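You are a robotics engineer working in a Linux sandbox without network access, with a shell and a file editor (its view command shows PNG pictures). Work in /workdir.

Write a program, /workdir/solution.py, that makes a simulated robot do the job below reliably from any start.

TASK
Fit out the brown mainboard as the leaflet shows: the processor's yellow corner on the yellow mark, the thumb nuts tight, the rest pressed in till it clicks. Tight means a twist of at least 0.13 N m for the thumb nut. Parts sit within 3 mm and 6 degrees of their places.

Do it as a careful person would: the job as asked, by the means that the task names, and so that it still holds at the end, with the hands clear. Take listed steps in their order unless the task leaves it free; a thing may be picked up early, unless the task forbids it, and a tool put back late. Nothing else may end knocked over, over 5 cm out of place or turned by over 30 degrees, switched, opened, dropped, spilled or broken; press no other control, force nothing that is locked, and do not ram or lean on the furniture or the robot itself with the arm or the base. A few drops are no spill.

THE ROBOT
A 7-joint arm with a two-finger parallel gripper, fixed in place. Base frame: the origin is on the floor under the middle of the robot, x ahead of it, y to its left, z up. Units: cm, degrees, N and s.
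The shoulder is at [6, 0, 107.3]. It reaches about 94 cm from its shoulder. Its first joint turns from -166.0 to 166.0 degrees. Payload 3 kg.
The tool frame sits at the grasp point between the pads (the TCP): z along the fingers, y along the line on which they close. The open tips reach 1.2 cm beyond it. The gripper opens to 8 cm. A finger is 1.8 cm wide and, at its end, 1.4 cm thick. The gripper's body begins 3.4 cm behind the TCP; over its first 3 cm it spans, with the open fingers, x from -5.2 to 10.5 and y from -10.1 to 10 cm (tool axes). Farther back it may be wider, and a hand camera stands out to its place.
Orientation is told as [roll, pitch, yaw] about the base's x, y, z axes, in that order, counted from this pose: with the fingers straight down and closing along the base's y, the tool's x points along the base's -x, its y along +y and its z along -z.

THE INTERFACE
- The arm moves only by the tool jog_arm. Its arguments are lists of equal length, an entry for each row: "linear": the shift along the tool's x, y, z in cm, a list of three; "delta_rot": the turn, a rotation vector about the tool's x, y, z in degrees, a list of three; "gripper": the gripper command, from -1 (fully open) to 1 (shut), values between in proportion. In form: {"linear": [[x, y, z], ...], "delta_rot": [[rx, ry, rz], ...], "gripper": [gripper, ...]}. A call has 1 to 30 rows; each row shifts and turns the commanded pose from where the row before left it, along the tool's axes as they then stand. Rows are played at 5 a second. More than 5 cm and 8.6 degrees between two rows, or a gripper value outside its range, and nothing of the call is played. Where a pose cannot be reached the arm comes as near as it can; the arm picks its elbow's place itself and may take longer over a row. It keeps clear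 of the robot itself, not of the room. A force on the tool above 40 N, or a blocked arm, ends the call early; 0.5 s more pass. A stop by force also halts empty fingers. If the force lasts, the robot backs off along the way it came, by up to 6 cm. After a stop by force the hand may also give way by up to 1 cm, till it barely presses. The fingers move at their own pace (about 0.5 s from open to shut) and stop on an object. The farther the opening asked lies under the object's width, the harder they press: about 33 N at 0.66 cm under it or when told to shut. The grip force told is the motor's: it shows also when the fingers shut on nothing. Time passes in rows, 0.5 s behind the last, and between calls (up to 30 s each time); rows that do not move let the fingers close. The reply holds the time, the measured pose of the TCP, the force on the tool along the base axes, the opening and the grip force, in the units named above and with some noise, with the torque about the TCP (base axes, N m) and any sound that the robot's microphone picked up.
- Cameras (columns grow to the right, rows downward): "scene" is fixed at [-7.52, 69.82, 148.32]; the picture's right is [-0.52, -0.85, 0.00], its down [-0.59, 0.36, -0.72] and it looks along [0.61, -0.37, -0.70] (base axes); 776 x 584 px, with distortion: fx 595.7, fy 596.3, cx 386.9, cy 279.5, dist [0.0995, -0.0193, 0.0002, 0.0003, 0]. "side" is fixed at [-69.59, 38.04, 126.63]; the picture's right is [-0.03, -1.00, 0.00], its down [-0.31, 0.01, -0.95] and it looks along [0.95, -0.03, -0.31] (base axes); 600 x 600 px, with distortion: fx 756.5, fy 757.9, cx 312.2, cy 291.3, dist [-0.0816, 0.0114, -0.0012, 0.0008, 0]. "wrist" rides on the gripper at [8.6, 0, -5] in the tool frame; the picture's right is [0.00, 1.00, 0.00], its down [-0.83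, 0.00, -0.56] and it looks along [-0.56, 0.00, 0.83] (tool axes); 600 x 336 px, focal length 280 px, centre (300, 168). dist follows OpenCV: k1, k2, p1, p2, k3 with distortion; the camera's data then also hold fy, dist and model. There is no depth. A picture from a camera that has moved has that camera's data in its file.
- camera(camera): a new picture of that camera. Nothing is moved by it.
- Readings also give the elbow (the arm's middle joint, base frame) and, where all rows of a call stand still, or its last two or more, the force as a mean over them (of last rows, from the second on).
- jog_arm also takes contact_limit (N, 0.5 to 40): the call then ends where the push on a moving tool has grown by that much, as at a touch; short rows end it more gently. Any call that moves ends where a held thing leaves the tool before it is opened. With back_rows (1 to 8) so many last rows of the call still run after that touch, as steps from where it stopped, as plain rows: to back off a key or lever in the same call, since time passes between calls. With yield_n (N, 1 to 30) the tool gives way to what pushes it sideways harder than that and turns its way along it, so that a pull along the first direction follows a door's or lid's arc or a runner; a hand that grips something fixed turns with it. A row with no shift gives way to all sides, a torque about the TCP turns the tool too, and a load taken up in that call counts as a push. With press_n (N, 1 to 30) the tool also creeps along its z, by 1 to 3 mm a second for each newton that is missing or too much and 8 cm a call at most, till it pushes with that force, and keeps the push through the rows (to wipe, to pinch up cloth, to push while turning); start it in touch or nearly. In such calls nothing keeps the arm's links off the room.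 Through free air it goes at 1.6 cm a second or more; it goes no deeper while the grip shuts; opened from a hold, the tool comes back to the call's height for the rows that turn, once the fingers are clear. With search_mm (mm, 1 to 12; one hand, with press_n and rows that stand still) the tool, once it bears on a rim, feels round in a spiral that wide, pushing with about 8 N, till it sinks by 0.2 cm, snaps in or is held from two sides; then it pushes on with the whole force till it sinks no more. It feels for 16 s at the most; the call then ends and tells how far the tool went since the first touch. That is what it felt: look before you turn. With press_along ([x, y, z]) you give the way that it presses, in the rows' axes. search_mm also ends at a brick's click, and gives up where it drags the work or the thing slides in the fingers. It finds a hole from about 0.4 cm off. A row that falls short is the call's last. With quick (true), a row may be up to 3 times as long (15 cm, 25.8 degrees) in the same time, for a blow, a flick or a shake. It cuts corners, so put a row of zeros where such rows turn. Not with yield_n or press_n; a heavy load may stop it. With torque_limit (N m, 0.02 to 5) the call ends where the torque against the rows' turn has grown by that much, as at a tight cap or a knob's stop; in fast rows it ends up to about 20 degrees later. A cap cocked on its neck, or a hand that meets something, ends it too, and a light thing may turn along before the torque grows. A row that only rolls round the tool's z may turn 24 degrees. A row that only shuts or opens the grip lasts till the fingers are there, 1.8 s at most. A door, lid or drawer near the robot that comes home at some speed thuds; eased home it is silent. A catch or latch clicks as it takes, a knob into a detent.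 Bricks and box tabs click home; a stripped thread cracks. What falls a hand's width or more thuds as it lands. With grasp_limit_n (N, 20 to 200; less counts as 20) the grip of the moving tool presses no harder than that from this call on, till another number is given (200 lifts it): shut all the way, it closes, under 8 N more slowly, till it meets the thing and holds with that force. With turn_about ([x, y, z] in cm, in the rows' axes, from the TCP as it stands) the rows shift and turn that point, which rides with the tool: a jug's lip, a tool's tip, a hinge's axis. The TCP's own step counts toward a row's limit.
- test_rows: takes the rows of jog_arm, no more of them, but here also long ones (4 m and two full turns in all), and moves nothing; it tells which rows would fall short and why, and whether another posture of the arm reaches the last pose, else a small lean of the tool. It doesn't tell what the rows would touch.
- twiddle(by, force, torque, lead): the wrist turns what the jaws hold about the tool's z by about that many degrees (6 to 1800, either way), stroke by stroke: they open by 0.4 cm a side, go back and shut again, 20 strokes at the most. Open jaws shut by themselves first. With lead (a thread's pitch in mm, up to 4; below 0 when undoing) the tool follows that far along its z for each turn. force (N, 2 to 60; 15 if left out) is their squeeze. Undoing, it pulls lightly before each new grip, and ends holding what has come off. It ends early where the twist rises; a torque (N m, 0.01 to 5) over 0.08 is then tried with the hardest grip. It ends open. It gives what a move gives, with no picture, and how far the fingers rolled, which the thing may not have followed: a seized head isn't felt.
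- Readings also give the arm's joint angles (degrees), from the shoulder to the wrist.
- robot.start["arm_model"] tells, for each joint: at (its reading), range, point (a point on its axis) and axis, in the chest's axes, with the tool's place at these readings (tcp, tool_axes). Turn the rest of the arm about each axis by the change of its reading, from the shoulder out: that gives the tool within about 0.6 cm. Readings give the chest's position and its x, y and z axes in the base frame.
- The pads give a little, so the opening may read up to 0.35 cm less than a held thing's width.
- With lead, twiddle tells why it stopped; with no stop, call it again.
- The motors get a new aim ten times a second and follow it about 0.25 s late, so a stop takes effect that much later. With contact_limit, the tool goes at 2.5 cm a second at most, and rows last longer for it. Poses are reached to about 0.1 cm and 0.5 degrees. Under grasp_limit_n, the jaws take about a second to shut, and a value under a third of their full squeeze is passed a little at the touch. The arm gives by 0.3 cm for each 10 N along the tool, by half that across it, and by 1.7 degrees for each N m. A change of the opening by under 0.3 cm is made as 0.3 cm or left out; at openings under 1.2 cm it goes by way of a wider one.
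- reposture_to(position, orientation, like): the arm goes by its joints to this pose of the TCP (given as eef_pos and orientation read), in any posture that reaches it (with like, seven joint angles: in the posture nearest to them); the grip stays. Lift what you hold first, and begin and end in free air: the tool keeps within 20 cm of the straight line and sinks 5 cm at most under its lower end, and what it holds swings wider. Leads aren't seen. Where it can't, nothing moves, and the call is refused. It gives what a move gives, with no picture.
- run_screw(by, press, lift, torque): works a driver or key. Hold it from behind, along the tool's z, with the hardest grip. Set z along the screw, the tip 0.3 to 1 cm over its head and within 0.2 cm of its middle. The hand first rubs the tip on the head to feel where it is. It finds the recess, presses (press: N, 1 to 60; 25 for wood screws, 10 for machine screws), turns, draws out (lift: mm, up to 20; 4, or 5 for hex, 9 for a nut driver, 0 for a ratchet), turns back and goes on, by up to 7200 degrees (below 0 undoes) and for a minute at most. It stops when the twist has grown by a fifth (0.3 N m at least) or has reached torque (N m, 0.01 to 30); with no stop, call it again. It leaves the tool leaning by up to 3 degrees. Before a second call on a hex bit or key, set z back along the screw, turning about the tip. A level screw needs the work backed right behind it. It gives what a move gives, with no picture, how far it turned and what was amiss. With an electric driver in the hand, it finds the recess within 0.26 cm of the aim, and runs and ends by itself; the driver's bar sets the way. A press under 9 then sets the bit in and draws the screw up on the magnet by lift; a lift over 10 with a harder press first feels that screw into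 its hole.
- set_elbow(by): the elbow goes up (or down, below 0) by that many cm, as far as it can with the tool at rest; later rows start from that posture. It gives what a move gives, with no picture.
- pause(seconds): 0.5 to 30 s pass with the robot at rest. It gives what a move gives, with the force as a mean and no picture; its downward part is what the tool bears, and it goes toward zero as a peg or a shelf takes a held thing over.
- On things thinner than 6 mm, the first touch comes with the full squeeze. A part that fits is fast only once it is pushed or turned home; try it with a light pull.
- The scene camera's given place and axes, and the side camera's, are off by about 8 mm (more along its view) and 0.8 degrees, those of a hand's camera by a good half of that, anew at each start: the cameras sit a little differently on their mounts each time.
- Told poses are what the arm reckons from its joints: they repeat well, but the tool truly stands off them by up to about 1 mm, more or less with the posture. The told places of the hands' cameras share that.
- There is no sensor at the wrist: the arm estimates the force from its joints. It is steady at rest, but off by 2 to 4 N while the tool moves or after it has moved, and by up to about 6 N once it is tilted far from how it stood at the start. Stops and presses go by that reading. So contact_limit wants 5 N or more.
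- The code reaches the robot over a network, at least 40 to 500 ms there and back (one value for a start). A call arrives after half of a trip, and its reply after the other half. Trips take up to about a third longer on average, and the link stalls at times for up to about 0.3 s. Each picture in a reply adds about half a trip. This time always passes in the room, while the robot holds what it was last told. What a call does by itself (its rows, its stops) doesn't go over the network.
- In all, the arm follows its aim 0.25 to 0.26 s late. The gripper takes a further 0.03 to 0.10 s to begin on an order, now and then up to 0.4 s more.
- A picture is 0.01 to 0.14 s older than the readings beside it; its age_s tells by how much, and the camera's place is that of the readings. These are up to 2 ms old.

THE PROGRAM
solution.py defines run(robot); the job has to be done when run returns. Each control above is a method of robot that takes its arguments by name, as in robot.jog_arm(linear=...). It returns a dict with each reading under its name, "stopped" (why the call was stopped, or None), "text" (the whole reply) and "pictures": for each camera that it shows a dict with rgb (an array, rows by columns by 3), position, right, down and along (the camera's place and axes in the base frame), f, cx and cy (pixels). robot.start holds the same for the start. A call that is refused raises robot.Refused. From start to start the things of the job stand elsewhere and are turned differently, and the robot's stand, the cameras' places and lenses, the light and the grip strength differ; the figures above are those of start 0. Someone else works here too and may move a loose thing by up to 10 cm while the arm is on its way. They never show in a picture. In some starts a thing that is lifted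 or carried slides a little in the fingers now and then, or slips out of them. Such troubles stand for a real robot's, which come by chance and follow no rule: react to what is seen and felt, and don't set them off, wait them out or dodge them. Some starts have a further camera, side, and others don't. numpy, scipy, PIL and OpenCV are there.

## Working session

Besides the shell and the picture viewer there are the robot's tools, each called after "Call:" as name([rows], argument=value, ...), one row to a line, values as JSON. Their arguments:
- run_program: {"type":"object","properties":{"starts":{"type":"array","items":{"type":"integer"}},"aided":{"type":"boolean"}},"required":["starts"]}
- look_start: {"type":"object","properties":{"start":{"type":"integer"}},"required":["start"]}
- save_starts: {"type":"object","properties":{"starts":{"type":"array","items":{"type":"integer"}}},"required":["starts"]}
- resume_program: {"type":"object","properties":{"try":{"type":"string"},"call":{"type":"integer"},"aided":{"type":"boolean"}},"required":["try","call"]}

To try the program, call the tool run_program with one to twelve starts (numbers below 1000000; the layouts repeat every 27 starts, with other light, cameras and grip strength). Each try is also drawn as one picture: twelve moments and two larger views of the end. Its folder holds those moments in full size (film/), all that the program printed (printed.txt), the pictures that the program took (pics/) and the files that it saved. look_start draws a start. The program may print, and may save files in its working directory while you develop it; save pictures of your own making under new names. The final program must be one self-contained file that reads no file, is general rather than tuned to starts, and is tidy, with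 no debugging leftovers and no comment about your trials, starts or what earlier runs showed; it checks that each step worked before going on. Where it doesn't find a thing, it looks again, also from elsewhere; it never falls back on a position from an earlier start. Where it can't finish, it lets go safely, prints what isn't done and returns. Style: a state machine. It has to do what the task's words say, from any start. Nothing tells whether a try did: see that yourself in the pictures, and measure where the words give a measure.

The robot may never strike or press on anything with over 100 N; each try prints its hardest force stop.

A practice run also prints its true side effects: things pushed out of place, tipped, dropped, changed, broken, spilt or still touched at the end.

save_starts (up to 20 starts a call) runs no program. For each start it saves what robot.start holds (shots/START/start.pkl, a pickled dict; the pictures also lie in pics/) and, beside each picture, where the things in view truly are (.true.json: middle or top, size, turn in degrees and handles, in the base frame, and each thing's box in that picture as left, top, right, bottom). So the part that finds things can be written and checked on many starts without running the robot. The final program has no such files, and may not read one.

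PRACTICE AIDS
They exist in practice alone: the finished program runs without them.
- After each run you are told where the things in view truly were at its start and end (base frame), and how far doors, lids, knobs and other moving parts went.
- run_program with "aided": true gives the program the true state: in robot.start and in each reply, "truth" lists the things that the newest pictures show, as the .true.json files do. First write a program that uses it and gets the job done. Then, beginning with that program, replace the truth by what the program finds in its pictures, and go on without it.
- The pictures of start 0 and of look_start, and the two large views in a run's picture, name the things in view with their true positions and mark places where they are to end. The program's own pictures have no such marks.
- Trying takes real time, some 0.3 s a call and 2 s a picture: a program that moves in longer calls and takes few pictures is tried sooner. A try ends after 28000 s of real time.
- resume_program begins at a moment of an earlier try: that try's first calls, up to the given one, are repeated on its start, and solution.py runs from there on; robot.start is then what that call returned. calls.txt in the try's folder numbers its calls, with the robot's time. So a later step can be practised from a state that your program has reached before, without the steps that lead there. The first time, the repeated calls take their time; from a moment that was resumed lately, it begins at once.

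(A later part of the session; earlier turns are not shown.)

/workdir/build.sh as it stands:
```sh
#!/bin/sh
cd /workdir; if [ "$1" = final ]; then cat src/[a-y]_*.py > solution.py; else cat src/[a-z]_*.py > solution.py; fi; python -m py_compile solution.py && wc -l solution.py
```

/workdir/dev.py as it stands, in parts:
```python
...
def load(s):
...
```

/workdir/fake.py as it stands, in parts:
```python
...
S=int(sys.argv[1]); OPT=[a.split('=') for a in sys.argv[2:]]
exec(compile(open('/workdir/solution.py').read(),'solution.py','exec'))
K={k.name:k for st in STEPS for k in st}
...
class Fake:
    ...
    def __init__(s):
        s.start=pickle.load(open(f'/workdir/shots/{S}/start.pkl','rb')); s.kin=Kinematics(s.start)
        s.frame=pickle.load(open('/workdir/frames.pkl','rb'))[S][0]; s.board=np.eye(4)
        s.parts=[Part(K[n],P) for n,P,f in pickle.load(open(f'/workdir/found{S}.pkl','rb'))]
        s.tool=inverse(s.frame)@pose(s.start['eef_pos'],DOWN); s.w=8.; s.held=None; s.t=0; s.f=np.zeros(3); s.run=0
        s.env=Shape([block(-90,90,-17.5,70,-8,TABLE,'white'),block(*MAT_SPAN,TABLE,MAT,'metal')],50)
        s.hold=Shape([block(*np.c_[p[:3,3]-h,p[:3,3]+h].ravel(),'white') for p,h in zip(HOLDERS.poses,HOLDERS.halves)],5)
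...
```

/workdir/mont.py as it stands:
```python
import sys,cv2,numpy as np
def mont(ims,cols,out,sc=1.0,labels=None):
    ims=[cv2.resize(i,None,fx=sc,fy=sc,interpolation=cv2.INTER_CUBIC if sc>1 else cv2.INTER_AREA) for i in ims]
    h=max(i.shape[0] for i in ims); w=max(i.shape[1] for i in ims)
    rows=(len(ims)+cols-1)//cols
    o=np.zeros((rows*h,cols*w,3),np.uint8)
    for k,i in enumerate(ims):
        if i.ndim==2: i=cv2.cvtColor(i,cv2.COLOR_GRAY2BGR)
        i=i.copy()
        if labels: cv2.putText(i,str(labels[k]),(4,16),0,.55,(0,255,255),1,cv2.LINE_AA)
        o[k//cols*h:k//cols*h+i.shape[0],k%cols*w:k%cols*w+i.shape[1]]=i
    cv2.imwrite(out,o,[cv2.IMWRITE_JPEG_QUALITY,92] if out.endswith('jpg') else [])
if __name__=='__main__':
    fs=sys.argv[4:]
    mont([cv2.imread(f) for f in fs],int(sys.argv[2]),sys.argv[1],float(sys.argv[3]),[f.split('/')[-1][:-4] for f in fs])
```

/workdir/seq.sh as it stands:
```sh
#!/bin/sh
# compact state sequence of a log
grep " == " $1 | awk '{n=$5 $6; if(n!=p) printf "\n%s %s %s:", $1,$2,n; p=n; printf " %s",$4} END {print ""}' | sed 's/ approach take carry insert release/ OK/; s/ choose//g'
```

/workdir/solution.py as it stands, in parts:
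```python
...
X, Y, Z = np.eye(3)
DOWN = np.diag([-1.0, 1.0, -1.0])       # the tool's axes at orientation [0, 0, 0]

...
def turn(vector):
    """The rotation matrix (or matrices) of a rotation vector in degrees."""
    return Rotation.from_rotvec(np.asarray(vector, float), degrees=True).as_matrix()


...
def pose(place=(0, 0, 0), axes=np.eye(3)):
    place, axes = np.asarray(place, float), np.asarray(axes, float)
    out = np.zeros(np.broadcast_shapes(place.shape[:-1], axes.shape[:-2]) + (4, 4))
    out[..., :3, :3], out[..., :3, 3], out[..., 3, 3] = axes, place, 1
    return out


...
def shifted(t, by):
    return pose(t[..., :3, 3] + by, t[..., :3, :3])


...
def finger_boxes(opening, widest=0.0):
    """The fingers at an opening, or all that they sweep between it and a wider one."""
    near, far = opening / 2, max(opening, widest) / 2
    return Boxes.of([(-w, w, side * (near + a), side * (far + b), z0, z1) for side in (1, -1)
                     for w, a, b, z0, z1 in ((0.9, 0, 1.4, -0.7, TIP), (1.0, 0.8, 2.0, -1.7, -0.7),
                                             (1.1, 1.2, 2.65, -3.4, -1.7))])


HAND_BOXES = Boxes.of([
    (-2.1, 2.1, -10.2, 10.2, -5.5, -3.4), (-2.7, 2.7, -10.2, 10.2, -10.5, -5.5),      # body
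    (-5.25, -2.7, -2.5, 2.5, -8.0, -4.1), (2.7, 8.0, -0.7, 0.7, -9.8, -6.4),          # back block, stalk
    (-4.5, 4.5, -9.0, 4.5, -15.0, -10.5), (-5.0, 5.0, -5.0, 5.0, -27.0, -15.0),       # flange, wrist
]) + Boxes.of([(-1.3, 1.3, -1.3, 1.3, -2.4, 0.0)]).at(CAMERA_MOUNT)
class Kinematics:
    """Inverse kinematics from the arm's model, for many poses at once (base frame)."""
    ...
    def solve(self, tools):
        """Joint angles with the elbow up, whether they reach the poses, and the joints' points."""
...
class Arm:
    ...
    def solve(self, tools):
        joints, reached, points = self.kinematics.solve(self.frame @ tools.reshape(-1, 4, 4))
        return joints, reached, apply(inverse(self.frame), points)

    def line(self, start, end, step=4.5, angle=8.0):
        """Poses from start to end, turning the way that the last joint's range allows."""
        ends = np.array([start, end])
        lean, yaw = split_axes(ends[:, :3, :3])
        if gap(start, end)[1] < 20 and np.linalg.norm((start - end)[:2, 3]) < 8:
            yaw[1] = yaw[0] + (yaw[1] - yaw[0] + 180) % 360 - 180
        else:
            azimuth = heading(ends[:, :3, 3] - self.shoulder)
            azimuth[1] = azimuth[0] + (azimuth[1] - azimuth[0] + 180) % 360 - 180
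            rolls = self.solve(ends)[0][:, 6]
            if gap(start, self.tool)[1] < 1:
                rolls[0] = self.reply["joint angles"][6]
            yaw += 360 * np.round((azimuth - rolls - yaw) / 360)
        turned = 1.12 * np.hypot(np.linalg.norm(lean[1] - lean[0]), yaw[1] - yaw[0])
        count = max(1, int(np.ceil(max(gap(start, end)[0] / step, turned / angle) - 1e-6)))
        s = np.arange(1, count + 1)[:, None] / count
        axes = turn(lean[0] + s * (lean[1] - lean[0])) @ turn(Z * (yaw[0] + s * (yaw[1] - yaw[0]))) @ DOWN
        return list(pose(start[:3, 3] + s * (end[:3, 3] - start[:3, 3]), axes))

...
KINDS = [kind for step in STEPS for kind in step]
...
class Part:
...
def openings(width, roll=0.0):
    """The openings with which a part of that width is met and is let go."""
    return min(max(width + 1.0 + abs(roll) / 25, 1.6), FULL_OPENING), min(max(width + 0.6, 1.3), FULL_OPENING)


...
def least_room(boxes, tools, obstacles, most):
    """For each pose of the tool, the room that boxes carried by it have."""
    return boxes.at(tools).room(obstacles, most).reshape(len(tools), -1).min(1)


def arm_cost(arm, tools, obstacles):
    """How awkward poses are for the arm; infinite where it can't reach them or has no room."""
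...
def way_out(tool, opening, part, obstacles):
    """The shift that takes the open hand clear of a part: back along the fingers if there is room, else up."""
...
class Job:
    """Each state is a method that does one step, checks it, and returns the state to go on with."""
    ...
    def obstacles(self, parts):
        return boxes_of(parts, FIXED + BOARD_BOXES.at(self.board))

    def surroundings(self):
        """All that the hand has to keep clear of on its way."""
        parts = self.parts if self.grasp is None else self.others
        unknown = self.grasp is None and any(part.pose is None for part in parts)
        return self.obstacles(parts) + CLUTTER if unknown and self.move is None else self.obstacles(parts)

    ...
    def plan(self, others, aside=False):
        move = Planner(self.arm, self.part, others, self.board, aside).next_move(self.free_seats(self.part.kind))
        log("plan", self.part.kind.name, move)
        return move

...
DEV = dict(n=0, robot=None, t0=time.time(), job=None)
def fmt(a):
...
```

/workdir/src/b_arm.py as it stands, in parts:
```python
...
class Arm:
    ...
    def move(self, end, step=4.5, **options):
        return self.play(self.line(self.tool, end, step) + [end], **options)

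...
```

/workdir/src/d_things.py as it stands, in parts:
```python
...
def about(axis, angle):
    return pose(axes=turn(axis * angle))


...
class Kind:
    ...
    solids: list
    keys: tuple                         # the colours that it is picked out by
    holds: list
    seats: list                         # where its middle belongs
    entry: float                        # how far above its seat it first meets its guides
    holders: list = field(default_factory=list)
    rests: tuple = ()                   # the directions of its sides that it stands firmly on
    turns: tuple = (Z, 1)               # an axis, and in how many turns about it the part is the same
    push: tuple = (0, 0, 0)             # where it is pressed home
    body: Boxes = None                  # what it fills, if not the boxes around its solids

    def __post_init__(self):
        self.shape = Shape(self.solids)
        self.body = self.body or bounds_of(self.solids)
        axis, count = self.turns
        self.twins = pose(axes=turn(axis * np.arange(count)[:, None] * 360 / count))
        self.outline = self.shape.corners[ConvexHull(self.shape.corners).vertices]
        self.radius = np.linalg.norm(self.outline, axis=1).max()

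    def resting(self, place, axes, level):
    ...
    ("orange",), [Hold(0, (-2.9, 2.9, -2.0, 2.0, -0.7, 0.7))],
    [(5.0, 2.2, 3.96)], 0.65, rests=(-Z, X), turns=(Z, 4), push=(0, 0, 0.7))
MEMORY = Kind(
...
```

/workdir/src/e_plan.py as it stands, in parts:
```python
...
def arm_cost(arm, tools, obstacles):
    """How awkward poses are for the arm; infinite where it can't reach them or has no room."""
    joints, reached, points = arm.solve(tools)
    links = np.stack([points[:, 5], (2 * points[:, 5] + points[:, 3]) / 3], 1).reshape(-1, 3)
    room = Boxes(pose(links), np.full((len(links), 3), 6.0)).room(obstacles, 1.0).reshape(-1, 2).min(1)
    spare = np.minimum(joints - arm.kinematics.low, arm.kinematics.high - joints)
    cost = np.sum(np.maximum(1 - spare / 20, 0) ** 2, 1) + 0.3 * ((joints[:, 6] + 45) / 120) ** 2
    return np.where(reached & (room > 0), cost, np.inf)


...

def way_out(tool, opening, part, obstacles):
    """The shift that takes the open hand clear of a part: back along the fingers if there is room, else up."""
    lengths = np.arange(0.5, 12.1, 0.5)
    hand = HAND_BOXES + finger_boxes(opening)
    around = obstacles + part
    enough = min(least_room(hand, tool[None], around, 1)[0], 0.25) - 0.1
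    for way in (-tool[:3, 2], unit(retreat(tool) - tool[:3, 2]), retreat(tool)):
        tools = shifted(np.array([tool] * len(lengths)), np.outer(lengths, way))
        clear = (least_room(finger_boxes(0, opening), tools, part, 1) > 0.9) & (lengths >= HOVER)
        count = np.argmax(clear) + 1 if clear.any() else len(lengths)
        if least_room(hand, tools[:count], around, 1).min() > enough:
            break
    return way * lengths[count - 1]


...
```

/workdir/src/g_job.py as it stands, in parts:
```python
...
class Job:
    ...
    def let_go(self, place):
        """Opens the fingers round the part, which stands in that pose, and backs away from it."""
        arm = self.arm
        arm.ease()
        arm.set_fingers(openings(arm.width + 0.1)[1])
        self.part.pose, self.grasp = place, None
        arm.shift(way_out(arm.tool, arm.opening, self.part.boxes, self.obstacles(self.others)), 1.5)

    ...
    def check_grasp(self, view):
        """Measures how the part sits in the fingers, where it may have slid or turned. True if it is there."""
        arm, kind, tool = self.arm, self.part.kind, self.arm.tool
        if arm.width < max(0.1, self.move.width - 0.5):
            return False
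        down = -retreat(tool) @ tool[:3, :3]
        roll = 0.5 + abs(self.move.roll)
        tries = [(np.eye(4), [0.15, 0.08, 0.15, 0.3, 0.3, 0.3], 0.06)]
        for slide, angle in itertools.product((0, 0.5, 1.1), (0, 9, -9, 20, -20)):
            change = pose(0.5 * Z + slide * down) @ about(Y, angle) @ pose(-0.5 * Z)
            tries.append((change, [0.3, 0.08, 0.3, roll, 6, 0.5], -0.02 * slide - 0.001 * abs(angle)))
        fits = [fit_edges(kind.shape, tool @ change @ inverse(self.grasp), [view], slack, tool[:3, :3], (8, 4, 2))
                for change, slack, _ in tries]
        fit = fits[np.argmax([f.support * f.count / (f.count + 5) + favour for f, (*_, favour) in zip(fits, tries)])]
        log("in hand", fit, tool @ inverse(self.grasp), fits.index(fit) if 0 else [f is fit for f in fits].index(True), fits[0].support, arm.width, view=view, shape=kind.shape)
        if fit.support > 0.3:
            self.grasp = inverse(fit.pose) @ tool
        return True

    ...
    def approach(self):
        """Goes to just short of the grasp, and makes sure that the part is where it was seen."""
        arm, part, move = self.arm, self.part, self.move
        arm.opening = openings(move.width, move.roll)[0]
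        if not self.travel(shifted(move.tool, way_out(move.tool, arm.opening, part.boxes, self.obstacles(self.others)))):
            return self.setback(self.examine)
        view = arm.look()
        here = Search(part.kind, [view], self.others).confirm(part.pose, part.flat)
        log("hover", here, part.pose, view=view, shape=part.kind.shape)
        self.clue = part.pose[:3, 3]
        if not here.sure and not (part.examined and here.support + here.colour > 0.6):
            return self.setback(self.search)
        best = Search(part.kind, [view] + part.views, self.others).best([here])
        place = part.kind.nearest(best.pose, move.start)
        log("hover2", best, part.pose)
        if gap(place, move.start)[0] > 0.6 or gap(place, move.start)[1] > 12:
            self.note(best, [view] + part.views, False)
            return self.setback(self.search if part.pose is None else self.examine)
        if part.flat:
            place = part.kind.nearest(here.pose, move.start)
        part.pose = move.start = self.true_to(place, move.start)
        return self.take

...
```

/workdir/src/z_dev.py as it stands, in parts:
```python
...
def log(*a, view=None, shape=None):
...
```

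```bash
cd /workdir && cat > dbg.py <<'E'
"""helpers: load a job from a states.pkl entry"""
import sys,os,pickle
exec(compile(open('/workdir/solution.py').read(),'solution.py','exec'))
K={k.name:k for k in KINDS}
def loadall(f):
    out=[]
    with open(f,'rb') as g:
        while True:
            try: out.append(pickle.load(g))
            except EOFError: return out
class Still:
    class Refused(Exception): pass
    def __init__(s,S): s.start=pickle.load(open(f'/workdir/shots/{S%27}/start.pkl','rb'))
def job_at(d,S,call):
    R=min(loadall(d+'/states.pkl'),key=lambda r:abs(r['call']-call)); job=Job(Still(S)); a=job.arm
    if os.path.exists(f'/workdir/shots/{S}/start.pkl'): a.kinematics=Kinematics(pickle.load(open(f'/workdir/shots/{S}/start.pkl','rb')))
    a.frame,a.mount,a.gains,job.board,a.opening=R['frame'],R['mount'],R['gains'],R['board'],R['opening']
    job.parts=[Part(K[n],p,flat=f,seat=s,done=d,moved_aside=m) for n,p,f,s,d,m in R['parts']]; DEV['job']=job
    return job
def put(arm,T):
    T=arm.frame@T; j=arm.kinematics.solve(T[None])[0][0]
    arm.reply=dict(arm.reply,**{'eef_pos':T[:3,3].tolist(),'orientation':Rotation.from_matrix(T[:3,:3]@DOWN.T).as_euler('xyz',True).tolist(),'joint angles':j.tolist()})
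E
cat > t24.py <<'E'
from dbg import *
job=job_at('/tmp/fake12',12,419); arm=job.arm
job.part=job.parts[-1]; put(arm,pose([-33.41,10.05,8.43],turn([100.1,-149.6,0])))
m=job.plan(job.others); arm.opening=openings(m.width)[0]
end=shifted(m.tool,way_out(m.tool,arm.opening,job.part.boxes,job.obstacles(job.others)))
print(fmt(m.tool),fmt(end)); job.move=m; O=job.surroundings()
boxes=HAND_BOXES+finger_boxes(arm.opening)
for h in (0,1,2,4,6,8,12,16,19): 
    t=shifted(end,Z*h)[None]; print(h,least_room(boxes,t,O,3),arm_cost(arm,t,O),arm.solve(t)[0],arm.solve(t)[1])
E
OMP_NUM_THREADS=1 python t24.py
```

```text
plan network card cost 7.3 roll 0 w 5.0 at [-0.91  0.45  0.49] lean 30 yaw -180 -> seat [-10.5   8.7   2.8] lean 60 yaw 94
[-33.44  11.49   0.23]r[110.4 110.5 -29.7] [-33.43  13.49   3.69]r[110.4 110.5 -29.7]
0 [0.9] [inf] [[  58.11   80.64    1.87   36.      5.31  102.36 -166.31]] [False]
1 [1.28] [inf] [[  58.11   79.29    1.81   36.      5.39  102.64 -166.27]] [False]
2 [1.74] [inf] [[  58.11   78.11    1.76   36.      5.46  103.06 -166.23]] [False]
4 [2.65] [inf] [[  58.09   76.04    1.7    36.      5.56  104.15 -166.11]] [False]
6 [3.] [inf] [[  58.07   74.25    1.68   36.      5.64  105.53 -165.95]] [False]
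8 [3.] [inf] [[  58.05   72.77    1.71   36.      5.69  107.2  -165.75]] [False]
12 [3.] [inf] [[  57.96   70.73    1.92   36.      5.69  111.44 -165.22]] [False]
16 [3.] [inf] [[  57.81   68.37    2.34   36.      5.58  116.01 -164.61]] [False]
19 [3.] [inf] [[  57.62   61.37    2.42   36.      5.59  116.49 -164.57]] [False]
```

```bash
cd /workdir && python - <<'E'
import re
def sub(f,a,b,n=1):
    s=open(f).read(); assert a in s,(f,a); open(f,'w').write(s.replace(a,b))
sub('src/e_plan.py','def way_out(tool, opening, part, obstacles):','def way_out(arm, tool, part, obstacles):')
sub('src/e_plan.py','''    lengths = np.arange(0.5, 12.1, 0.5)
    hand = HAND_BOXES + finger_boxes(opening)''','''    lengths = np.arange(0.5, 12.1, 0.5)
    hand = HAND_BOXES + finger_boxes(arm.opening)''')
sub('src/e_plan.py','finger_boxes(0, opening), tools, part, 1)','finger_boxes(0, arm.opening), tools, part, 1)')
sub('src/e_plan.py','if least_room(hand, tools[:count], around, 1).min() > enough:','if least_room(hand, tools[:count], around, 1).min() > enough and arm.solve(tools[count - 1])[1][0]:')
sub('src/e_plan.py','cost = np.sum(np.maximum(1 - spare / 20, 0) ** 2, 1) + 0.3','cost = np.maximum(1 - spare / 20, 0) ** 2 @ [1, 1, 1, 3, 1, 1, 1] + 0.3')
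sub('src/g_job.py','way_out(arm.tool, arm.opening, self.part.boxes','way_out(arm, arm.tool, self.part.boxes')
sub('src/g_job.py','way_out(move.tool, arm.opening, part.boxes','way_out(arm, move.tool, part.boxes')
sub('src/g_job.py','[0.15, 0.08, 0.15, 0.3, 0.3, 0.3], 0.06)]','[0.15, 0.08, 0.15, 0.3, 0.3, 0.3], 0.15)]')
sub('src/g_job.py','fits.index(fit) if 0 else ','')
sub('src/d_things.py','''    push: tuple = (0, 0, 0)''','''    two_faced: bool = False             # it is the same upside down
    push: tuple = (0, 0, 0)''')
sub('src/d_things.py','''* 360 / count))
''','''* 360 / count))
        if self.two_faced:
            self.twins = np.concatenate([self.twins, self.twins @ about(X, 180)])
''')
sub('src/d_things.py','turns=(Z, 4), push','turns=(Z, 4), two_faced=True, push')
E
./build.sh
```

```text
1982 solution.py
```

Call:
run_program(starts=[5,3,0,12,9,14])

```text
start 5: the program ran to its end; ended at 902 s after 386 calls; force stops 0; side effects: none; picture: runs/015_start5/film.png
truly, at the start (base frame, cm): processor middle [56.6, 19.1, 74.4], turned -45.0 degrees; finned cooler middle [65.8, 23.3, 75.0], turned -45.0 degrees; thumb nut middle [65.3, 6.4, 75.3], turned 176.0 degrees; thumb nut middle [70.1, 35.9, 75.3], turned -14.0 degrees; thumb nut middle [78.9, 18.2, 75.3], turned 41.0 degrees; thumb nut middle [52.7, 13.8, 73.9], turned 155.0 degrees; orange fan middle [72.5, 15.6, 74.1], turned -101.0 degrees; memory stick middle [77.6, 24.6, 75.2], turned -45.0 degrees; memory stick middle [80.5, 27.4, 75.2], turned -45.0 degrees; graphics card middle [36.8, 53.5, 76.8], turned -45.0 degrees; network card middle [33.7, 58.7, 76.2], turned -45.0 degrees; blue drive middle [28.4, 59.6, 74.0], turned -53.0 degrees; square heat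 sink middle [20.6, 51.1, 74.1], turned -130.0 degrees; narrow heat sink middle [28.4, 72.9, 74.4], turned -81.0 degrees; coin cell middle [27.2, 47.7, 74.4], turned -45.0 degrees
truly, at the end (base frame, cm): processor middle [55.6, 36.3, 75.5], turned -46.0 degrees; finned cooler middle [55.7, 36.3, 77.3], turned -46.0 degrees; thumb nut middle [55.7, 41.8, 78.1], turned -172.0 degrees; thumb nut middle [61.2, 36.2, 78.1], turned -80.0 degrees; thumb nut middle [50.2, 36.3, 78.1], turned -14.0 degrees; thumb nut middle [55.6, 30.7, 78.1], turned 140.0 degrees; orange fan middle [55.7, 36.3, 79.0], turned -136.0 degrees; memory stick middle [49.4, 31.3, 76.8], turned -46.0 degrees; memory stick middle [47.6, 29.5, 76.8], turned -46.0 degrees; graphics card middle [48.5, 45.0, 78.4], turned -46.0 degrees; network card middle [48.0, 51.8, 77.8], turned -46.0 degrees; blue drive middle [51.1, 42.1, 75.6], turned -46.0 degrees; square heat sink middle [39.3, 39.6, 75.7], turned -46.0 degrees; narrow heat sink middle [59.9, 32.0, 76.0], turned 134.0 degrees; coin cell middle [42.0, 36.0, 76.1], turned -46.0 degrees; brown mainboard middle [50.6, 38.3, 75.7], turned -46.0 degrees
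The board is fitted out.
real 1754 setbacks [('thumb nut', 1)]

start 3: the program ran to its end; ended at 953 s after 392 calls; force stops 0; side effects: none; picture: runs/015_start3/film.png
truly, at the start (base frame, cm): processor middle [53.0, 22.6, 74.4], turned -45.0 degrees; finned cooler middle [62.2, 26.9, 75.0], turned -45.0 degrees; thumb nut middle [60.6, 8.7, 75.3], turned 53.0 degrees; thumb nut middle [44.3, 23.8, 75.3], turned 172.0 degrees; thumb nut middle [67.0, 14.8, 75.3], turned -126.0 degrees; thumb nut middle [84.8, 23.8, 75.3], turned 97.0 degrees; orange fan middle [70.2, 21.3, 74.1], turned -45.0 degrees; memory stick middle [74.1, 28.1, 75.2], turned -45.0 degrees; memory stick middle [76.9, 31.0, 75.2], turned -45.0 degrees; graphics card middle [33.3, 57.0, 76.8], turned -45.0 degrees; network card middle [35.1, 69.9, 74.1], turned -148.0 degrees; blue drive middle [11.5, 61.2, 74.0], turned 42.0 degrees; square heat sink middle [26.1, 67.0, 74.1], turned 24.0 degrees; narrow heat sink middle [21.8, 57.9, 74.4], turned -62.0 degrees; coin cell middle [23.7, 51.3, 74.4], turned -45.0 degrees; brown mainboard middle [47.0, 42.1, 75.7], turned -45.0 degrees
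truly, at the end (base frame, cm): processor middle [52.2, 39.7, 75.5], turned -46.0 degrees; finned cooler middle [52.1, 39.7, 77.3], turned -46.0 degrees; thumb nut middle [52.1, 34.2, 78.1], turned 39.0 degrees; thumb nut middle [52.3, 45.2, 78.1], turned 135.0 degrees; thumb nut middle [57.7, 39.6, 78.1], turned 180.0 degrees; thumb nut middle [46.7, 39.8, 78.1], turned 68.0 degrees; orange fan middle [52.1, 39.7, 79.0], turned -46.0 degrees; memory stick middle [44.1, 33.0, 76.8], turned -46.0 degrees; memory stick middle [45.9, 34.7, 76.8], turned -46.0 degrees; graphics card middle [45.1, 48.5, 78.4], turned -46.0 degrees; network card middle [44.6, 55.3, 77.8], turned -46.0 degrees; blue drive middle [47.6, 45.6, 75.6], turned -46.0 degrees; square heat sink middle [35.8, 43.1, 75.7], turned -46.0 degrees; narrow heat sink middle [56.4, 35.4, 76.0], turned 134.0 degrees; coin cell middle [38.5, 39.5, 75.9], turned -46.0 degrees; mainboard leaflet middle [63.7, 65.0, 85.7], turned -45.0 degrees
The board is fitted out.
real 1816 setbacks []

start 0: the program ran to its end; ended at 897 s after 479 calls; force stops 3, the hardest at 40 N; side effects: none; picture: runs/015_start0/film.png
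truly, at the start (base frame, cm): processor middle [67.2, 15.6, 74.4], turned -45.0 degrees; finned cooler middle [77.0, 22.4, 75.0], turned -43.0 degrees; thumb nut middle [68.2, 9.1, 75.3], turned 65.0 degrees; thumb nut middle [73.4, 2.5, 75.3], turned -101.0 degrees; thumb nut middle [86.5, 14.6, 75.3], turned -43.0 degrees; thumb nut middle [80.3, 1.7, 75.3], turned -45.0 degrees; orange fan middle [82.2, 7.8, 74.1], turned -127.0 degrees; memory stick middle [88.2, 21.1, 75.2], turned -45.0 degrees; memory stick middle [91.1, 23.9, 75.2], turned -45.0 degrees; graphics card middle [47.4, 49.9, 76.8], turned -45.0 degrees; network card middle [29.9, 54.2, 74.1], turned 143.0 degrees; blue drive middle [51.8, 62.6, 74.0], turned -136.0 degrees; square heat sink middle [38.7, 57.3, 74.1], turned 46.0 degrees; narrow heat sink middle [33.3, 67.2, 72.7], turned 130.0 degrees; coin cell middle [37.8, 44.2, 74.4], turned -45.0 degrees
truly, at the end (base frame, cm): processor middle [66.2, 33.0, 75.5], turned -45.0 degrees; finned cooler middle [77.0, 22.5, 75.0], turned -43.0 degrees; thumb nut middle [68.3, 9.2, 75.3], turned 66.0 degrees; thumb nut middle [73.5, 2.7, 75.3], turned -101.0 degrees; thumb nut middle [86.7, 14.7, 75.3], turned -43.0 degrees; thumb nut middle [80.4, 1.8, 75.3], turned -45.0 degrees; orange fan middle [82.3, 7.9, 74.1], turned -127.0 degrees; memory stick middle [88.3, 21.1, 75.2], turned -45.0 degrees; memory stick middle [91.1, 23.9, 75.2], turned -45.0 degrees; graphics card middle [47.5, 50.0, 76.8], turned -45.0 degrees; network card middle [30.0, 54.2, 74.1], turned 143.0 degrees; blue drive middle [51.8, 62.6, 74.0], turned -135.0 degrees; square heat sink middle [49.8, 36.2, 75.7], turned -45.0 degrees; narrow heat sink middle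 [70.4, 28.8, 76.0], turned -45.0 degrees; coin cell middle [37.9, 44.2, 74.4], turned -45.0 degrees; brown mainboard middle [61.1, 35.0, 75.7], turned -45.0 degrees
Not done: narrow heat sink, coin cell, blue drive, finned cooler, thumb nut, thumb nut, thumb nut, thumb nut, orange fan, memory stick, memory stick, graphics card, network card
real 1738 setbacks [('narrow heat sink', 8)]

start 12: the program ran to its end; ended at 1196 s after 441 calls; force stops 0; side effects: none; picture: runs/015_start12/film.png
truly, at the start (base frame, cm): processor middle [60.1, 8.5, 74.4], turned -45.0 degrees; finned cooler middle [69.3, 12.8, 75.0], turned -45.0 degrees; thumb nut middle [80.3, 10.7, 75.3], turned 120.0 degrees; thumb nut middle [67.8, 2.6, 75.3], turned -157.0 degrees; thumb nut middle [66.5, -5.7, 75.3], turned 111.0 degrees; thumb nut middle [86.1, 4.1, 75.3], turned -114.0 degrees; orange fan middle [77.8, 4.3, 74.1], turned -45.0 degrees; memory stick middle [81.2, 14.0, 75.2], turned -45.0 degrees; memory stick middle [84.0, 16.9, 75.2], turned -45.0 degrees; graphics card middle [43.6, 48.0, 75.5], turned 135.0 degrees; network card middle [45.4, 55.6, 74.1], turned 172.0 degrees; blue drive middle [32.9, 59.5, 74.0], turned -153.0 degrees; square heat sink middle [24.8, 51.3, 74.1], turned -141.0 degrees; narrow heat sink middle [23.4, 38.4, 74.4], turned -38.0 degrees; coin cell middle [30.7, 37.1, 74.4], turned -45.0 degrees; brown mainboard middle [54.1, 28.0, 75.7], turned -45.0 degrees
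truly, at the end (base frame, cm): processor middle [59.1, 25.6, 75.5], turned -46.0 degrees; finned cooler middle [59.1, 25.6, 77.3], turned -46.0 degrees; thumb nut middle [64.6, 25.6, 78.1], turned 64.0 degrees; thumb nut middle [59.0, 20.1, 78.1], turned 176.0 degrees; thumb nut middle [59.2, 31.2, 78.1], turned 100.0 degrees; thumb nut middle [53.6, 25.7, 78.1], turned -130.0 degrees; orange fan middle [59.1, 25.6, 79.0], turned -46.0 degrees; memory stick middle [52.8, 20.6, 76.8], turned -46.0 degrees; memory stick middle [51.0, 18.9, 76.8], turned -46.0 degrees; graphics card middle [51.9, 34.4, 78.4], turned -46.0 degrees; network card middle [45.4, 55.5, 74.1], turned 172.0 degrees; blue drive middle [54.5, 31.5, 75.6], turned -46.0 degrees; square heat sink middle [42.7, 29.0, 75.7], turned -46.0 degrees; narrow heat sink middle [63.3, 21.3, 76.0], turned -46.0 degrees; coin cell middle [45.3, 25.4, 76.0], turned -46.0 degrees; brown mainboard middle [54.0, 27.7, 75.7], turned -46.0 degrees
solution.py:1314: RuntimeWarning: invalid value encountered in scalar multiply
  while len(order) and len(kept) < most and scores[order[0]] > share * abs(scores.max()):
Not done: network card
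real 2109 setbacks [('graphics card', 1), ('network card', 3)]

start 9: the program ran to its end; ended at 1186 s after 449 calls; force stops 3, the hardest at 40 N; side effects: none; picture: runs/015_start9/film.png
truly, at the start (base frame, cm): processor middle [56.6, 19.1, 74.4], turned -45.0 degrees; finned cooler middle [65.8, 23.4, 75.0], turned -45.0 degrees; thumb nut middle [52.4, 16.5, 75.3], turned -47.0 degrees; thumb nut middle [61.0, 9.7, 75.3], turned 23.0 degrees; thumb nut middle [67.5, 31.9, 75.3], turned 141.0 degrees; thumb nut middle [81.2, 13.1, 75.3], turned 82.0 degrees; orange fan middle [71.3, 14.7, 74.1], turned 55.0 degrees; memory stick middle [77.6, 24.6, 75.2], turned -45.0 degrees; memory stick middle [80.5, 27.5, 75.2], turned -45.0 degrees; graphics card middle [36.8, 53.5, 76.8], turned -45.0 degrees; network card middle [41.2, 65.6, 74.1], turned -12.0 degrees; blue drive middle [23.6, 61.0, 74.0], turned -126.0 degrees; square heat sink middle [24.4, 51.9, 74.1], turned 103.0 degrees; narrow heat sink middle [16.5, 58.8, 74.4], turned 172.0 degrees; coin cell middle [27.2, 47.7, 74.4], turned -45.0 degrees; brown mainboard middle [50.5, 38.6, 75.7], turned -45.0 degrees
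truly, at the end (base frame, cm): processor middle [55.6, 36.3, 75.5], turned -46.0 degrees; finned cooler middle [55.7, 36.3, 77.3], turned -46.0 degrees; thumb nut middle [55.6, 30.8, 78.1], turned -73.0 degrees; thumb nut middle [55.7, 41.8, 78.1], turned 22.0 degrees; thumb nut middle [61.2, 36.3, 78.1], turned 76.0 degrees; thumb nut middle [50.1, 36.4, 78.1], turned 43.0 degrees; orange fan middle [55.7, 36.3, 79.0], turned 45.0 degrees; memory stick middle [49.4, 31.3, 76.8], turned -45.0 degrees; memory stick middle [47.6, 29.6, 76.9], turned -45.0 degrees; graphics card middle [48.5, 45.0, 78.4], turned -45.0 degrees; network card middle [47.9, 51.8, 77.8], turned -45.0 degrees; blue drive middle [51.0, 42.2, 75.6], turned -45.0 degrees; square heat sink middle [39.3, 39.6, 75.7], turned 134.0 degrees; narrow heat sink middle [59.9, 32.1, 76.0], turned 134.0 degrees; coin cell middle [41.9, 36.0, 76.0], turned -46.0 degrees; brown mainboard middle [50.6, 38.4, 75.7], turned -46.0 degrees
The board is fitted out.
real 2038 setbacks [('processor', 3), ('blue drive', 1)]

start 14: the program ran to its end; ended at 986 s after 412 calls; force stops 0; side effects: none; picture: runs/015_start14/film.png
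truly, at the start (base frame, cm): processor middle [56.6, 12.0, 74.4], turned -45.0 degrees; finned cooler middle [65.8, 16.3, 75.0], turned -45.0 degrees; thumb nut middle [51.5, 10.6, 75.3], turned -29.0 degrees; thumb nut middle [74.5, 13.0, 75.3], turned -155.0 degrees; thumb nut middle [58.3, 6.1, 75.3], turned 119.0 degrees; thumb nut middle [53.0, 6.5, 73.9], turned -114.0 degrees; orange fan middle [70.6, 7.0, 74.1], turned 84.0 degrees; memory stick middle [77.6, 17.6, 75.2], turned -45.0 degrees; memory stick middle [80.5, 20.4, 75.2], turned -45.0 degrees; graphics card middle [36.8, 46.4, 76.8], turned -45.0 degrees; network card middle [18.2, 48.4, 74.1], turned -85.0 degrees; blue drive middle [34.1, 65.8, 74.0], turned 67.0 degrees; square heat sink middle [18.6, 57.2, 74.1], turned 134.0 degrees; narrow heat sink middle [30.1, 60.3, 74.4], turned 97.0 degrees; coin cell middle [27.2, 40.7, 74.4], turned -45.0 degrees; brown mainboard middle [50.5, 31.5, 75.7], turned -45.0 degrees
truly, at the end (base frame, cm): processor middle [55.6, 29.2, 75.5], turned -46.0 degrees; finned cooler middle [55.6, 29.3, 77.3], turned -46.0 degrees; thumb nut middle [55.5, 23.7, 78.1], turned -50.0 degrees; thumb nut middle [61.1, 29.1, 78.1], turned 158.0 degrees; thumb nut middle [50.1, 29.3, 78.1], turned 76.0 degrees; thumb nut middle [55.7, 34.7, 78.1], turned -128.0 degrees; orange fan middle [55.6, 29.3, 79.0], turned 44.0 degrees; memory stick middle [49.3, 24.2, 76.8], turned -46.0 degrees; memory stick middle [47.5, 22.5, 76.8], turned -46.0 degrees; graphics card middle [48.5, 37.9, 78.4], turned -46.0 degrees; network card middle [48.0, 44.7, 77.8], turned -46.0 degrees; blue drive middle [51.1, 35.1, 75.6], turned -46.0 degrees; square heat sink middle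 [39.3, 32.6, 75.7], turned 134.0 degrees; narrow heat sink middle [59.8, 24.9, 76.0], turned -46.0 degrees; coin cell middle [41.9, 29.0, 76.0], turned -46.0 degrees; mainboard leaflet middle [65.7, 54.5, 85.7], turned -45.0 degrees
The board is fitted out.
real 1757 setbacks [('thumb nut', 1), ('orange fan', 1)]
```

```bash
cd /workdir; for s in 5 3 0 12 9 14; do echo "--- $s"; sh seq.sh runs/015_start$s/log.txt | grep -v ": OK$" | sed 's/approach take carry insert release/OK/g' | cut -c1-400; done; grep -h "!!" runs/015_start*/log.txt | cut -d' ' -f3- | sort | uniq -c | sort -rn | cut -c1-200 | head -20
```

```text
--- 5
 find_board calibrate survey
27 t56 networkcard:
135 t265 thumbnut: OK tighten OK tighten approach take carry insert carry insert release tighten OK tighten
303 t771 memorystick: OK OK
365 t870 networkcard: OK finish
--- 3
 find_board calibrate survey
27 t57 networkcard:
137 t279 thumbnut: OK tighten OK tighten OK tighten OK tighten
297 t791 memorystick: OK OK
358 t892 networkcard: approach take carry set_down OK finish
--- 0
 find_board calibrate survey
27 t61 networkcard:
62 t159 narrowheat: approach take carry carry set_down OK press search OK press search OK press search OK press search OK press search OK press search OK press give_up
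--- 12
 find_board calibrate survey
35 t117 networkcard:
135 t322 thumbnut: OK tighten OK tighten OK tighten OK tighten
297 t872 memorystick: OK OK
339 t950 graphicscard: approach take search approach take carry set_down OK
418 t1159 networkcard: approach examine search uncover give_up
--- 9
 find_board calibrate survey
27 t66 networkcard:
27 t66 processor: approach take carry insert carry insert carry insert take_back carry set_down refind_board OK
136 t311 bluedrive: approach search OK
185 t420 thumbnut: OK tighten OK tighten OK tighten OK tighten
345 t984 memorystick: OK OK press
416 t1118 networkcard: approach take carry set_down OK finish
--- 14
 find_board calibrate survey
27 t57 networkcard:
135 t274 thumbnut: OK tighten OK tighten OK tighten approach take carry insert carry insert release tighten
281 t755 orangefan: approach search OK
315 t815 memorystick: OK OK
379 t919 networkcard: approach take carry set_down OK finish
     20  !! stopped: the twist at the wrist rose to the torque asked for
      4  !! stopped in row 2: the force on the tool passed its limit at 40 N (the readings are from after the stop); the commanded pose is now the measured one
      1  !! stopped in row 2: the held thing left the tool; the commanded pose is now the measured one
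      1  !! stopped in row 17: the force on the tool passed its limit at 40 N (the readings are from after the stop); the commanded pose is now the measured one
      1  !! stopped in row 16: the force on the tool passed its limit at 40 N (the readings are from after the stop); the commanded pose is now the measured one
```

View /workdir/runs/015_start3/film.png

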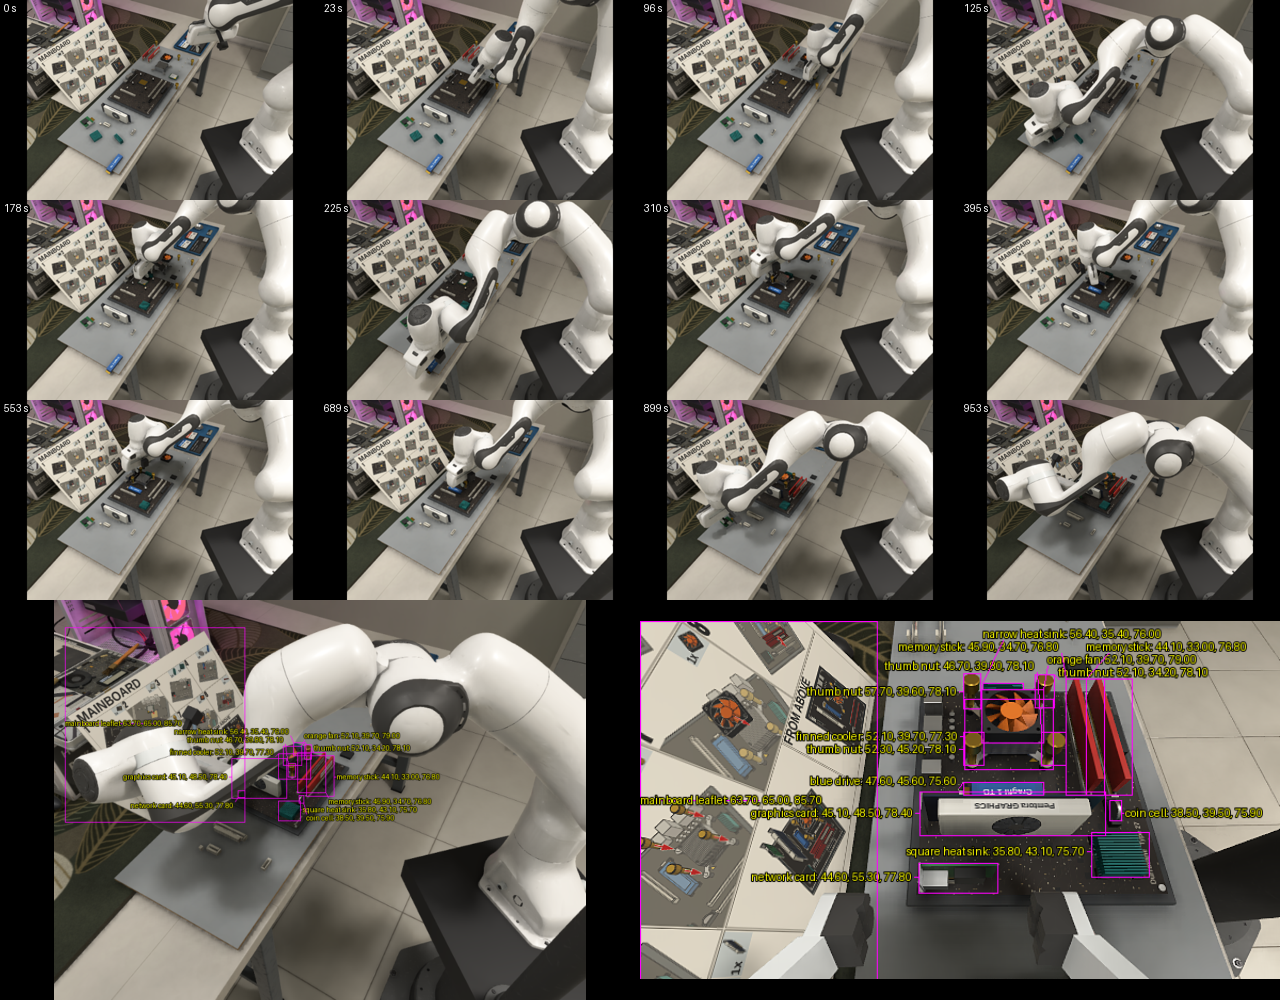

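```bash
cd /workdir && cat > ex.sh <<'E'
#!/bin/sh
# ex.sh run from to : log lines of calls from..to
awk -v a=$2 -v b=$3 '$1>=a && $1<=b' runs/$1/log.txt | grep -v " == \(choose\|take \|insert\|release\)" | sed 's/  */ /g; s/\[ /[/g; s/ \]/]/g' | cut -c1-${4:-190}
E
sh ex.sh 015_start0 62 150; awk '$1>=93 && $1<=122' runs/015_start0/replies.txt | grep -v camera | grep -o "^[0-9]* \|contact_force[^|]*\|heard[^|]*\|stopped[^|]*" | tr '\n' ' ' | cut -c1-2500
```

```text
62 t159 plan narrow heat sink cost 16.4 roll 0 w 4.6 at [-0.84 0. -0.] lean 0 yaw 84 -> spot [-37. 9. -0.9] lean 0 yaw -60
62 t159 == approach narrow heat sink
64 t166 #24 hover [sup 0.92 col 0.62 m 1.84 flat at [-42.5 3. -2.3] up [-1. 0. -0.]] d [-0.01 -0.06 0.01]r[-0. -0. -0.5]
64 t166 hover2 [sup 0.87 col 0.64 m 2.10 flat at [-42.5 3. -2.3] up [-1. -0. 0.]] d [0.01 -0.05 0.03]r[-0. -0. -0.3]
68 t176 shut 4.51 4.60 [-1.91 -0.22 0.9] [-0.01 -0. 0.03]r[-0.3 -0.2 0.]
69 t178 == carry narrow heat sink
71 t184 #25 in hand [sup 0.98 n 60 at [-37.11 8.99 -0.14]] d [-0.06 -0.04 -0.78]r[1.1 -3. 0.4] 6 0.17 4.49
71 t184 == carry narrow heat sink
73 t186 #26 in hand [sup 1.00 n 60 at [-36.94 9. 0.51]] d [0. 0. -0.]r[-0.1 -0.1 0.1] 0 1.00 4.49
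73 t186 == set_down narrow heat sink
76 t192 lowered [0.02 -0.13 0.02]r[-0.2 0.1 -0.1] [0.49 0.21 0.6] True
79 t195 plan narrow heat sink cost 9.2 roll 0 w 4.6 at [0.85 0. 1.47] lean 60 yaw 120 -> seat [11. 2.2 1.] lean 30 yaw 90
79 t195 == approach narrow heat sink
82 t204 #27 hover [sup 0.95 col 0.90 m 2.00 flat at [-37.1 9.1 -0.9] up [-1. 0. 0.]] d [0.02 0.01 0.02]r[-0. 0. -0.1]
82 t204 hover2 [sup 0.94 col 0.94 m 2.23 flat at [-37.1 9.1 -0.9] up [-1. 0. 0.]] d [0.01 0. 0.01]r[-0.1 0.1 -0.1]
86 t213 shut 4.51 4.60 [-2.27 1.27 2.1] [-0.01 -0.01 0.06]r[0. 0.1 -0.1]
87 t215 == carry narrow heat sink
89 t220 #28 in hand [sup 0.92 n 52 at [10.99 2.15 2.63]] d [-0.01 0. -0.04]r[-0. -0.1 -0.] 0 0.92 4.51
89 t220 #29 board [sup 0.65 n 769 at [0.07 0.01 -0.]] d [0.07 0.01 -0.]r[-0. 0. -0.] 0.65 0.66
92 t225 lowered [0.02 0.07 0.15]r[0.1 -0. 0.2] [-0.49 -1.77 -1.1] False
104 t241 pushed [-0.02 -0.02 -0.64]r[0.5 0.2 -0.] [-2.26 -1.55 29.1] False
111 t250 #30 board [sup 0.63 n 1013 at [0.06 -0.02 0.]] d [0.06 -0.02 0.]r[0. 0. -0.] 0.63 0.63
111 t250 #31 sits [sup 0.87 n 80 at [11.05 2.15 0.97]] d [-0.02 -0.03 -0.02]r[0. 0.9 -0.]
111 t250 == press narrow heat sink
124 t272 pressed [-0.02 0.01 0.06]r[0.4 -0.4 -0.1] [-2.19 -3.18 33.3] False
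129 t278 == search narrow heat sink
136 t295 #32 sight [sup 0.87 col 0.91 m 2.08 flat at [11. 2.2 1.] up [0. 0. 1.]] narrow heat sink
140 t305 #33 sight [sup 0.82 col 0.81 m 2.17 flat at [11. 2.2 1.] up [0. 0. 1.]] narrow heat sink
140 t305 plan narrow heat sink cost 0.1 roll 0 w 1.4 at [0. 0. 0.66] lean 0 yaw -0 -> seat [11. 2.2 1.] lean 0 yaw 0
140 t305 == approach narrow heat sink
142 t313 #34 hover [sup 0.91 col 0.80 m 1.90 flat at [10.9 2.1 1.] up [0. 0. 1.]] d [-0.02 -0.05 0.04]r[-0. 0. 0.2]
142 t313 hover2 [sup 0.82 col 0.82 m 2.21 flat at [11. 2.2 1.] up [0. 0. 1.]] d [-0.01 0. -0.]r[0. -0.1 -0.]
146 t324 shut 1.32 1.40 [-1.34 0.63 -0.7] [-0. 0.04 -0.05]r[0.3 0. -0.3]
147 t326 == carry narrow heat sink
149 t328 #35 in hand [sup 0.96 n 41 at [11.07 2.04 2.91]] d [0.01 -0.11 0.07]r[-0. -0. -0.] 0 0.96 1.32
149 t328 #36 board [sup 0.81 n 278 at [0.01 -0.03 -0.]] d [0.01 -0.03 -0.]r[0. 0. -0.1] 0.81 0.80
93  contact_force: [-4.0, -1.2, 2.0]  94  contact_force: [-3.6, -0.6, 2.8]  95  contact_force: [-4.1, -1.0, 6.0]  96  contact_force: [-3.8, 0.3, 9.2]  97  contact_force: [-5.4, -0.4, 13.8]  98  contact_force: [-5.0, -1.2, 18.0]  99  contact_force: [-5.7, -0.2, 23.1]  100  contact_force: [-4.4, -0.7, 23.9]  101  contact_force: [-4.6, -0.4, 24.1]  102  contact_force: [-0.4, 1.0, 23.6]  103  contact_force: [-1.3, 0.8, 25.4]  104  contact_force: [-2.7, 0.5, 29.1]  105  contact_force: [3.7, 2.7, 15.0]  106  contact_force: [3.9, 1.8, 9.7]  107  contact_force: [6.5, 1.8, 6.6]  108  contact_force: [4.2, 1.0, 7.9]  109  contact_force: [-1.9, 0.1, -0.3]  110  contact_force: [-0.3, -0.4, -0.3]  112  contact_force: [-0.8, -0.1, 0.1]  113  contact_force: [-2.2, 0.0, 0.3]  stopped in row 11: the force on the tool changed by as much as was asked; the commanded pose now lies on the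 row's line, as far along as the tool got 114  contact_force: [-0.8, -0.2, 1.9]  115  contact_force: [-3.1, -0.8, 7.8]  116  contact_force: [-4.2, -1.3, 12.8]  117  contact_force: [-4.6, -1.1, 16.1]  118  contact_force: [-6.0, -1.8, 19.8]  119  contact_force: [-4.6, -1.6, 24.0]  120  contact_force: [-6.3, -2.5, 27.9]  121  contact_force: [-3.2, -1.4, 28.5]  122  contact_force: [-2.8, -0.2, 31.4]  
```

```bash
cd /workdir && grep -c "heard" runs/015_start0/replies.txt; grep -o "^[0-9]* \|heard[^|]*" runs/015_start0/replies.txt | grep -B1 heard | tr '\n' ' '; python mont.py view/m.jpg 3 1 runs/015_start0/o02[4578].jpg runs/015_start0/o03[12].jpg; ls runs/015_start0 | head -100 | tr '\n' ' ' | cut -c1-300; ls runs/015_start0/pics | sed -n 20,30p
```

```text
1
58  heard: snap calls.txt cams.pkl film film.png log.txt o001.jpg o002.jpg o003.jpg o004.jpg o005.jpg o006.jpg o007.jpg o008.jpg o009.jpg o010.jpg o011.jpg o012.jpg o013.jpg o014.jpg o015.jpg o016.jpg o017.jpg o018.jpg o019.jpg o020.jpg o021.jpg o022.jpg o023.jpg o024.jpg o025.jpg o026.jpg o027.jpg o028.jpg o029.jp
016_wrist.png
019_wrist.json
019_wrist.png
022_wrist.json
022_wrist.png
024_wrist.json
024_wrist.png
027_wrist.json
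027_wrist.png
029_wrist.json
029_wrist.png
```

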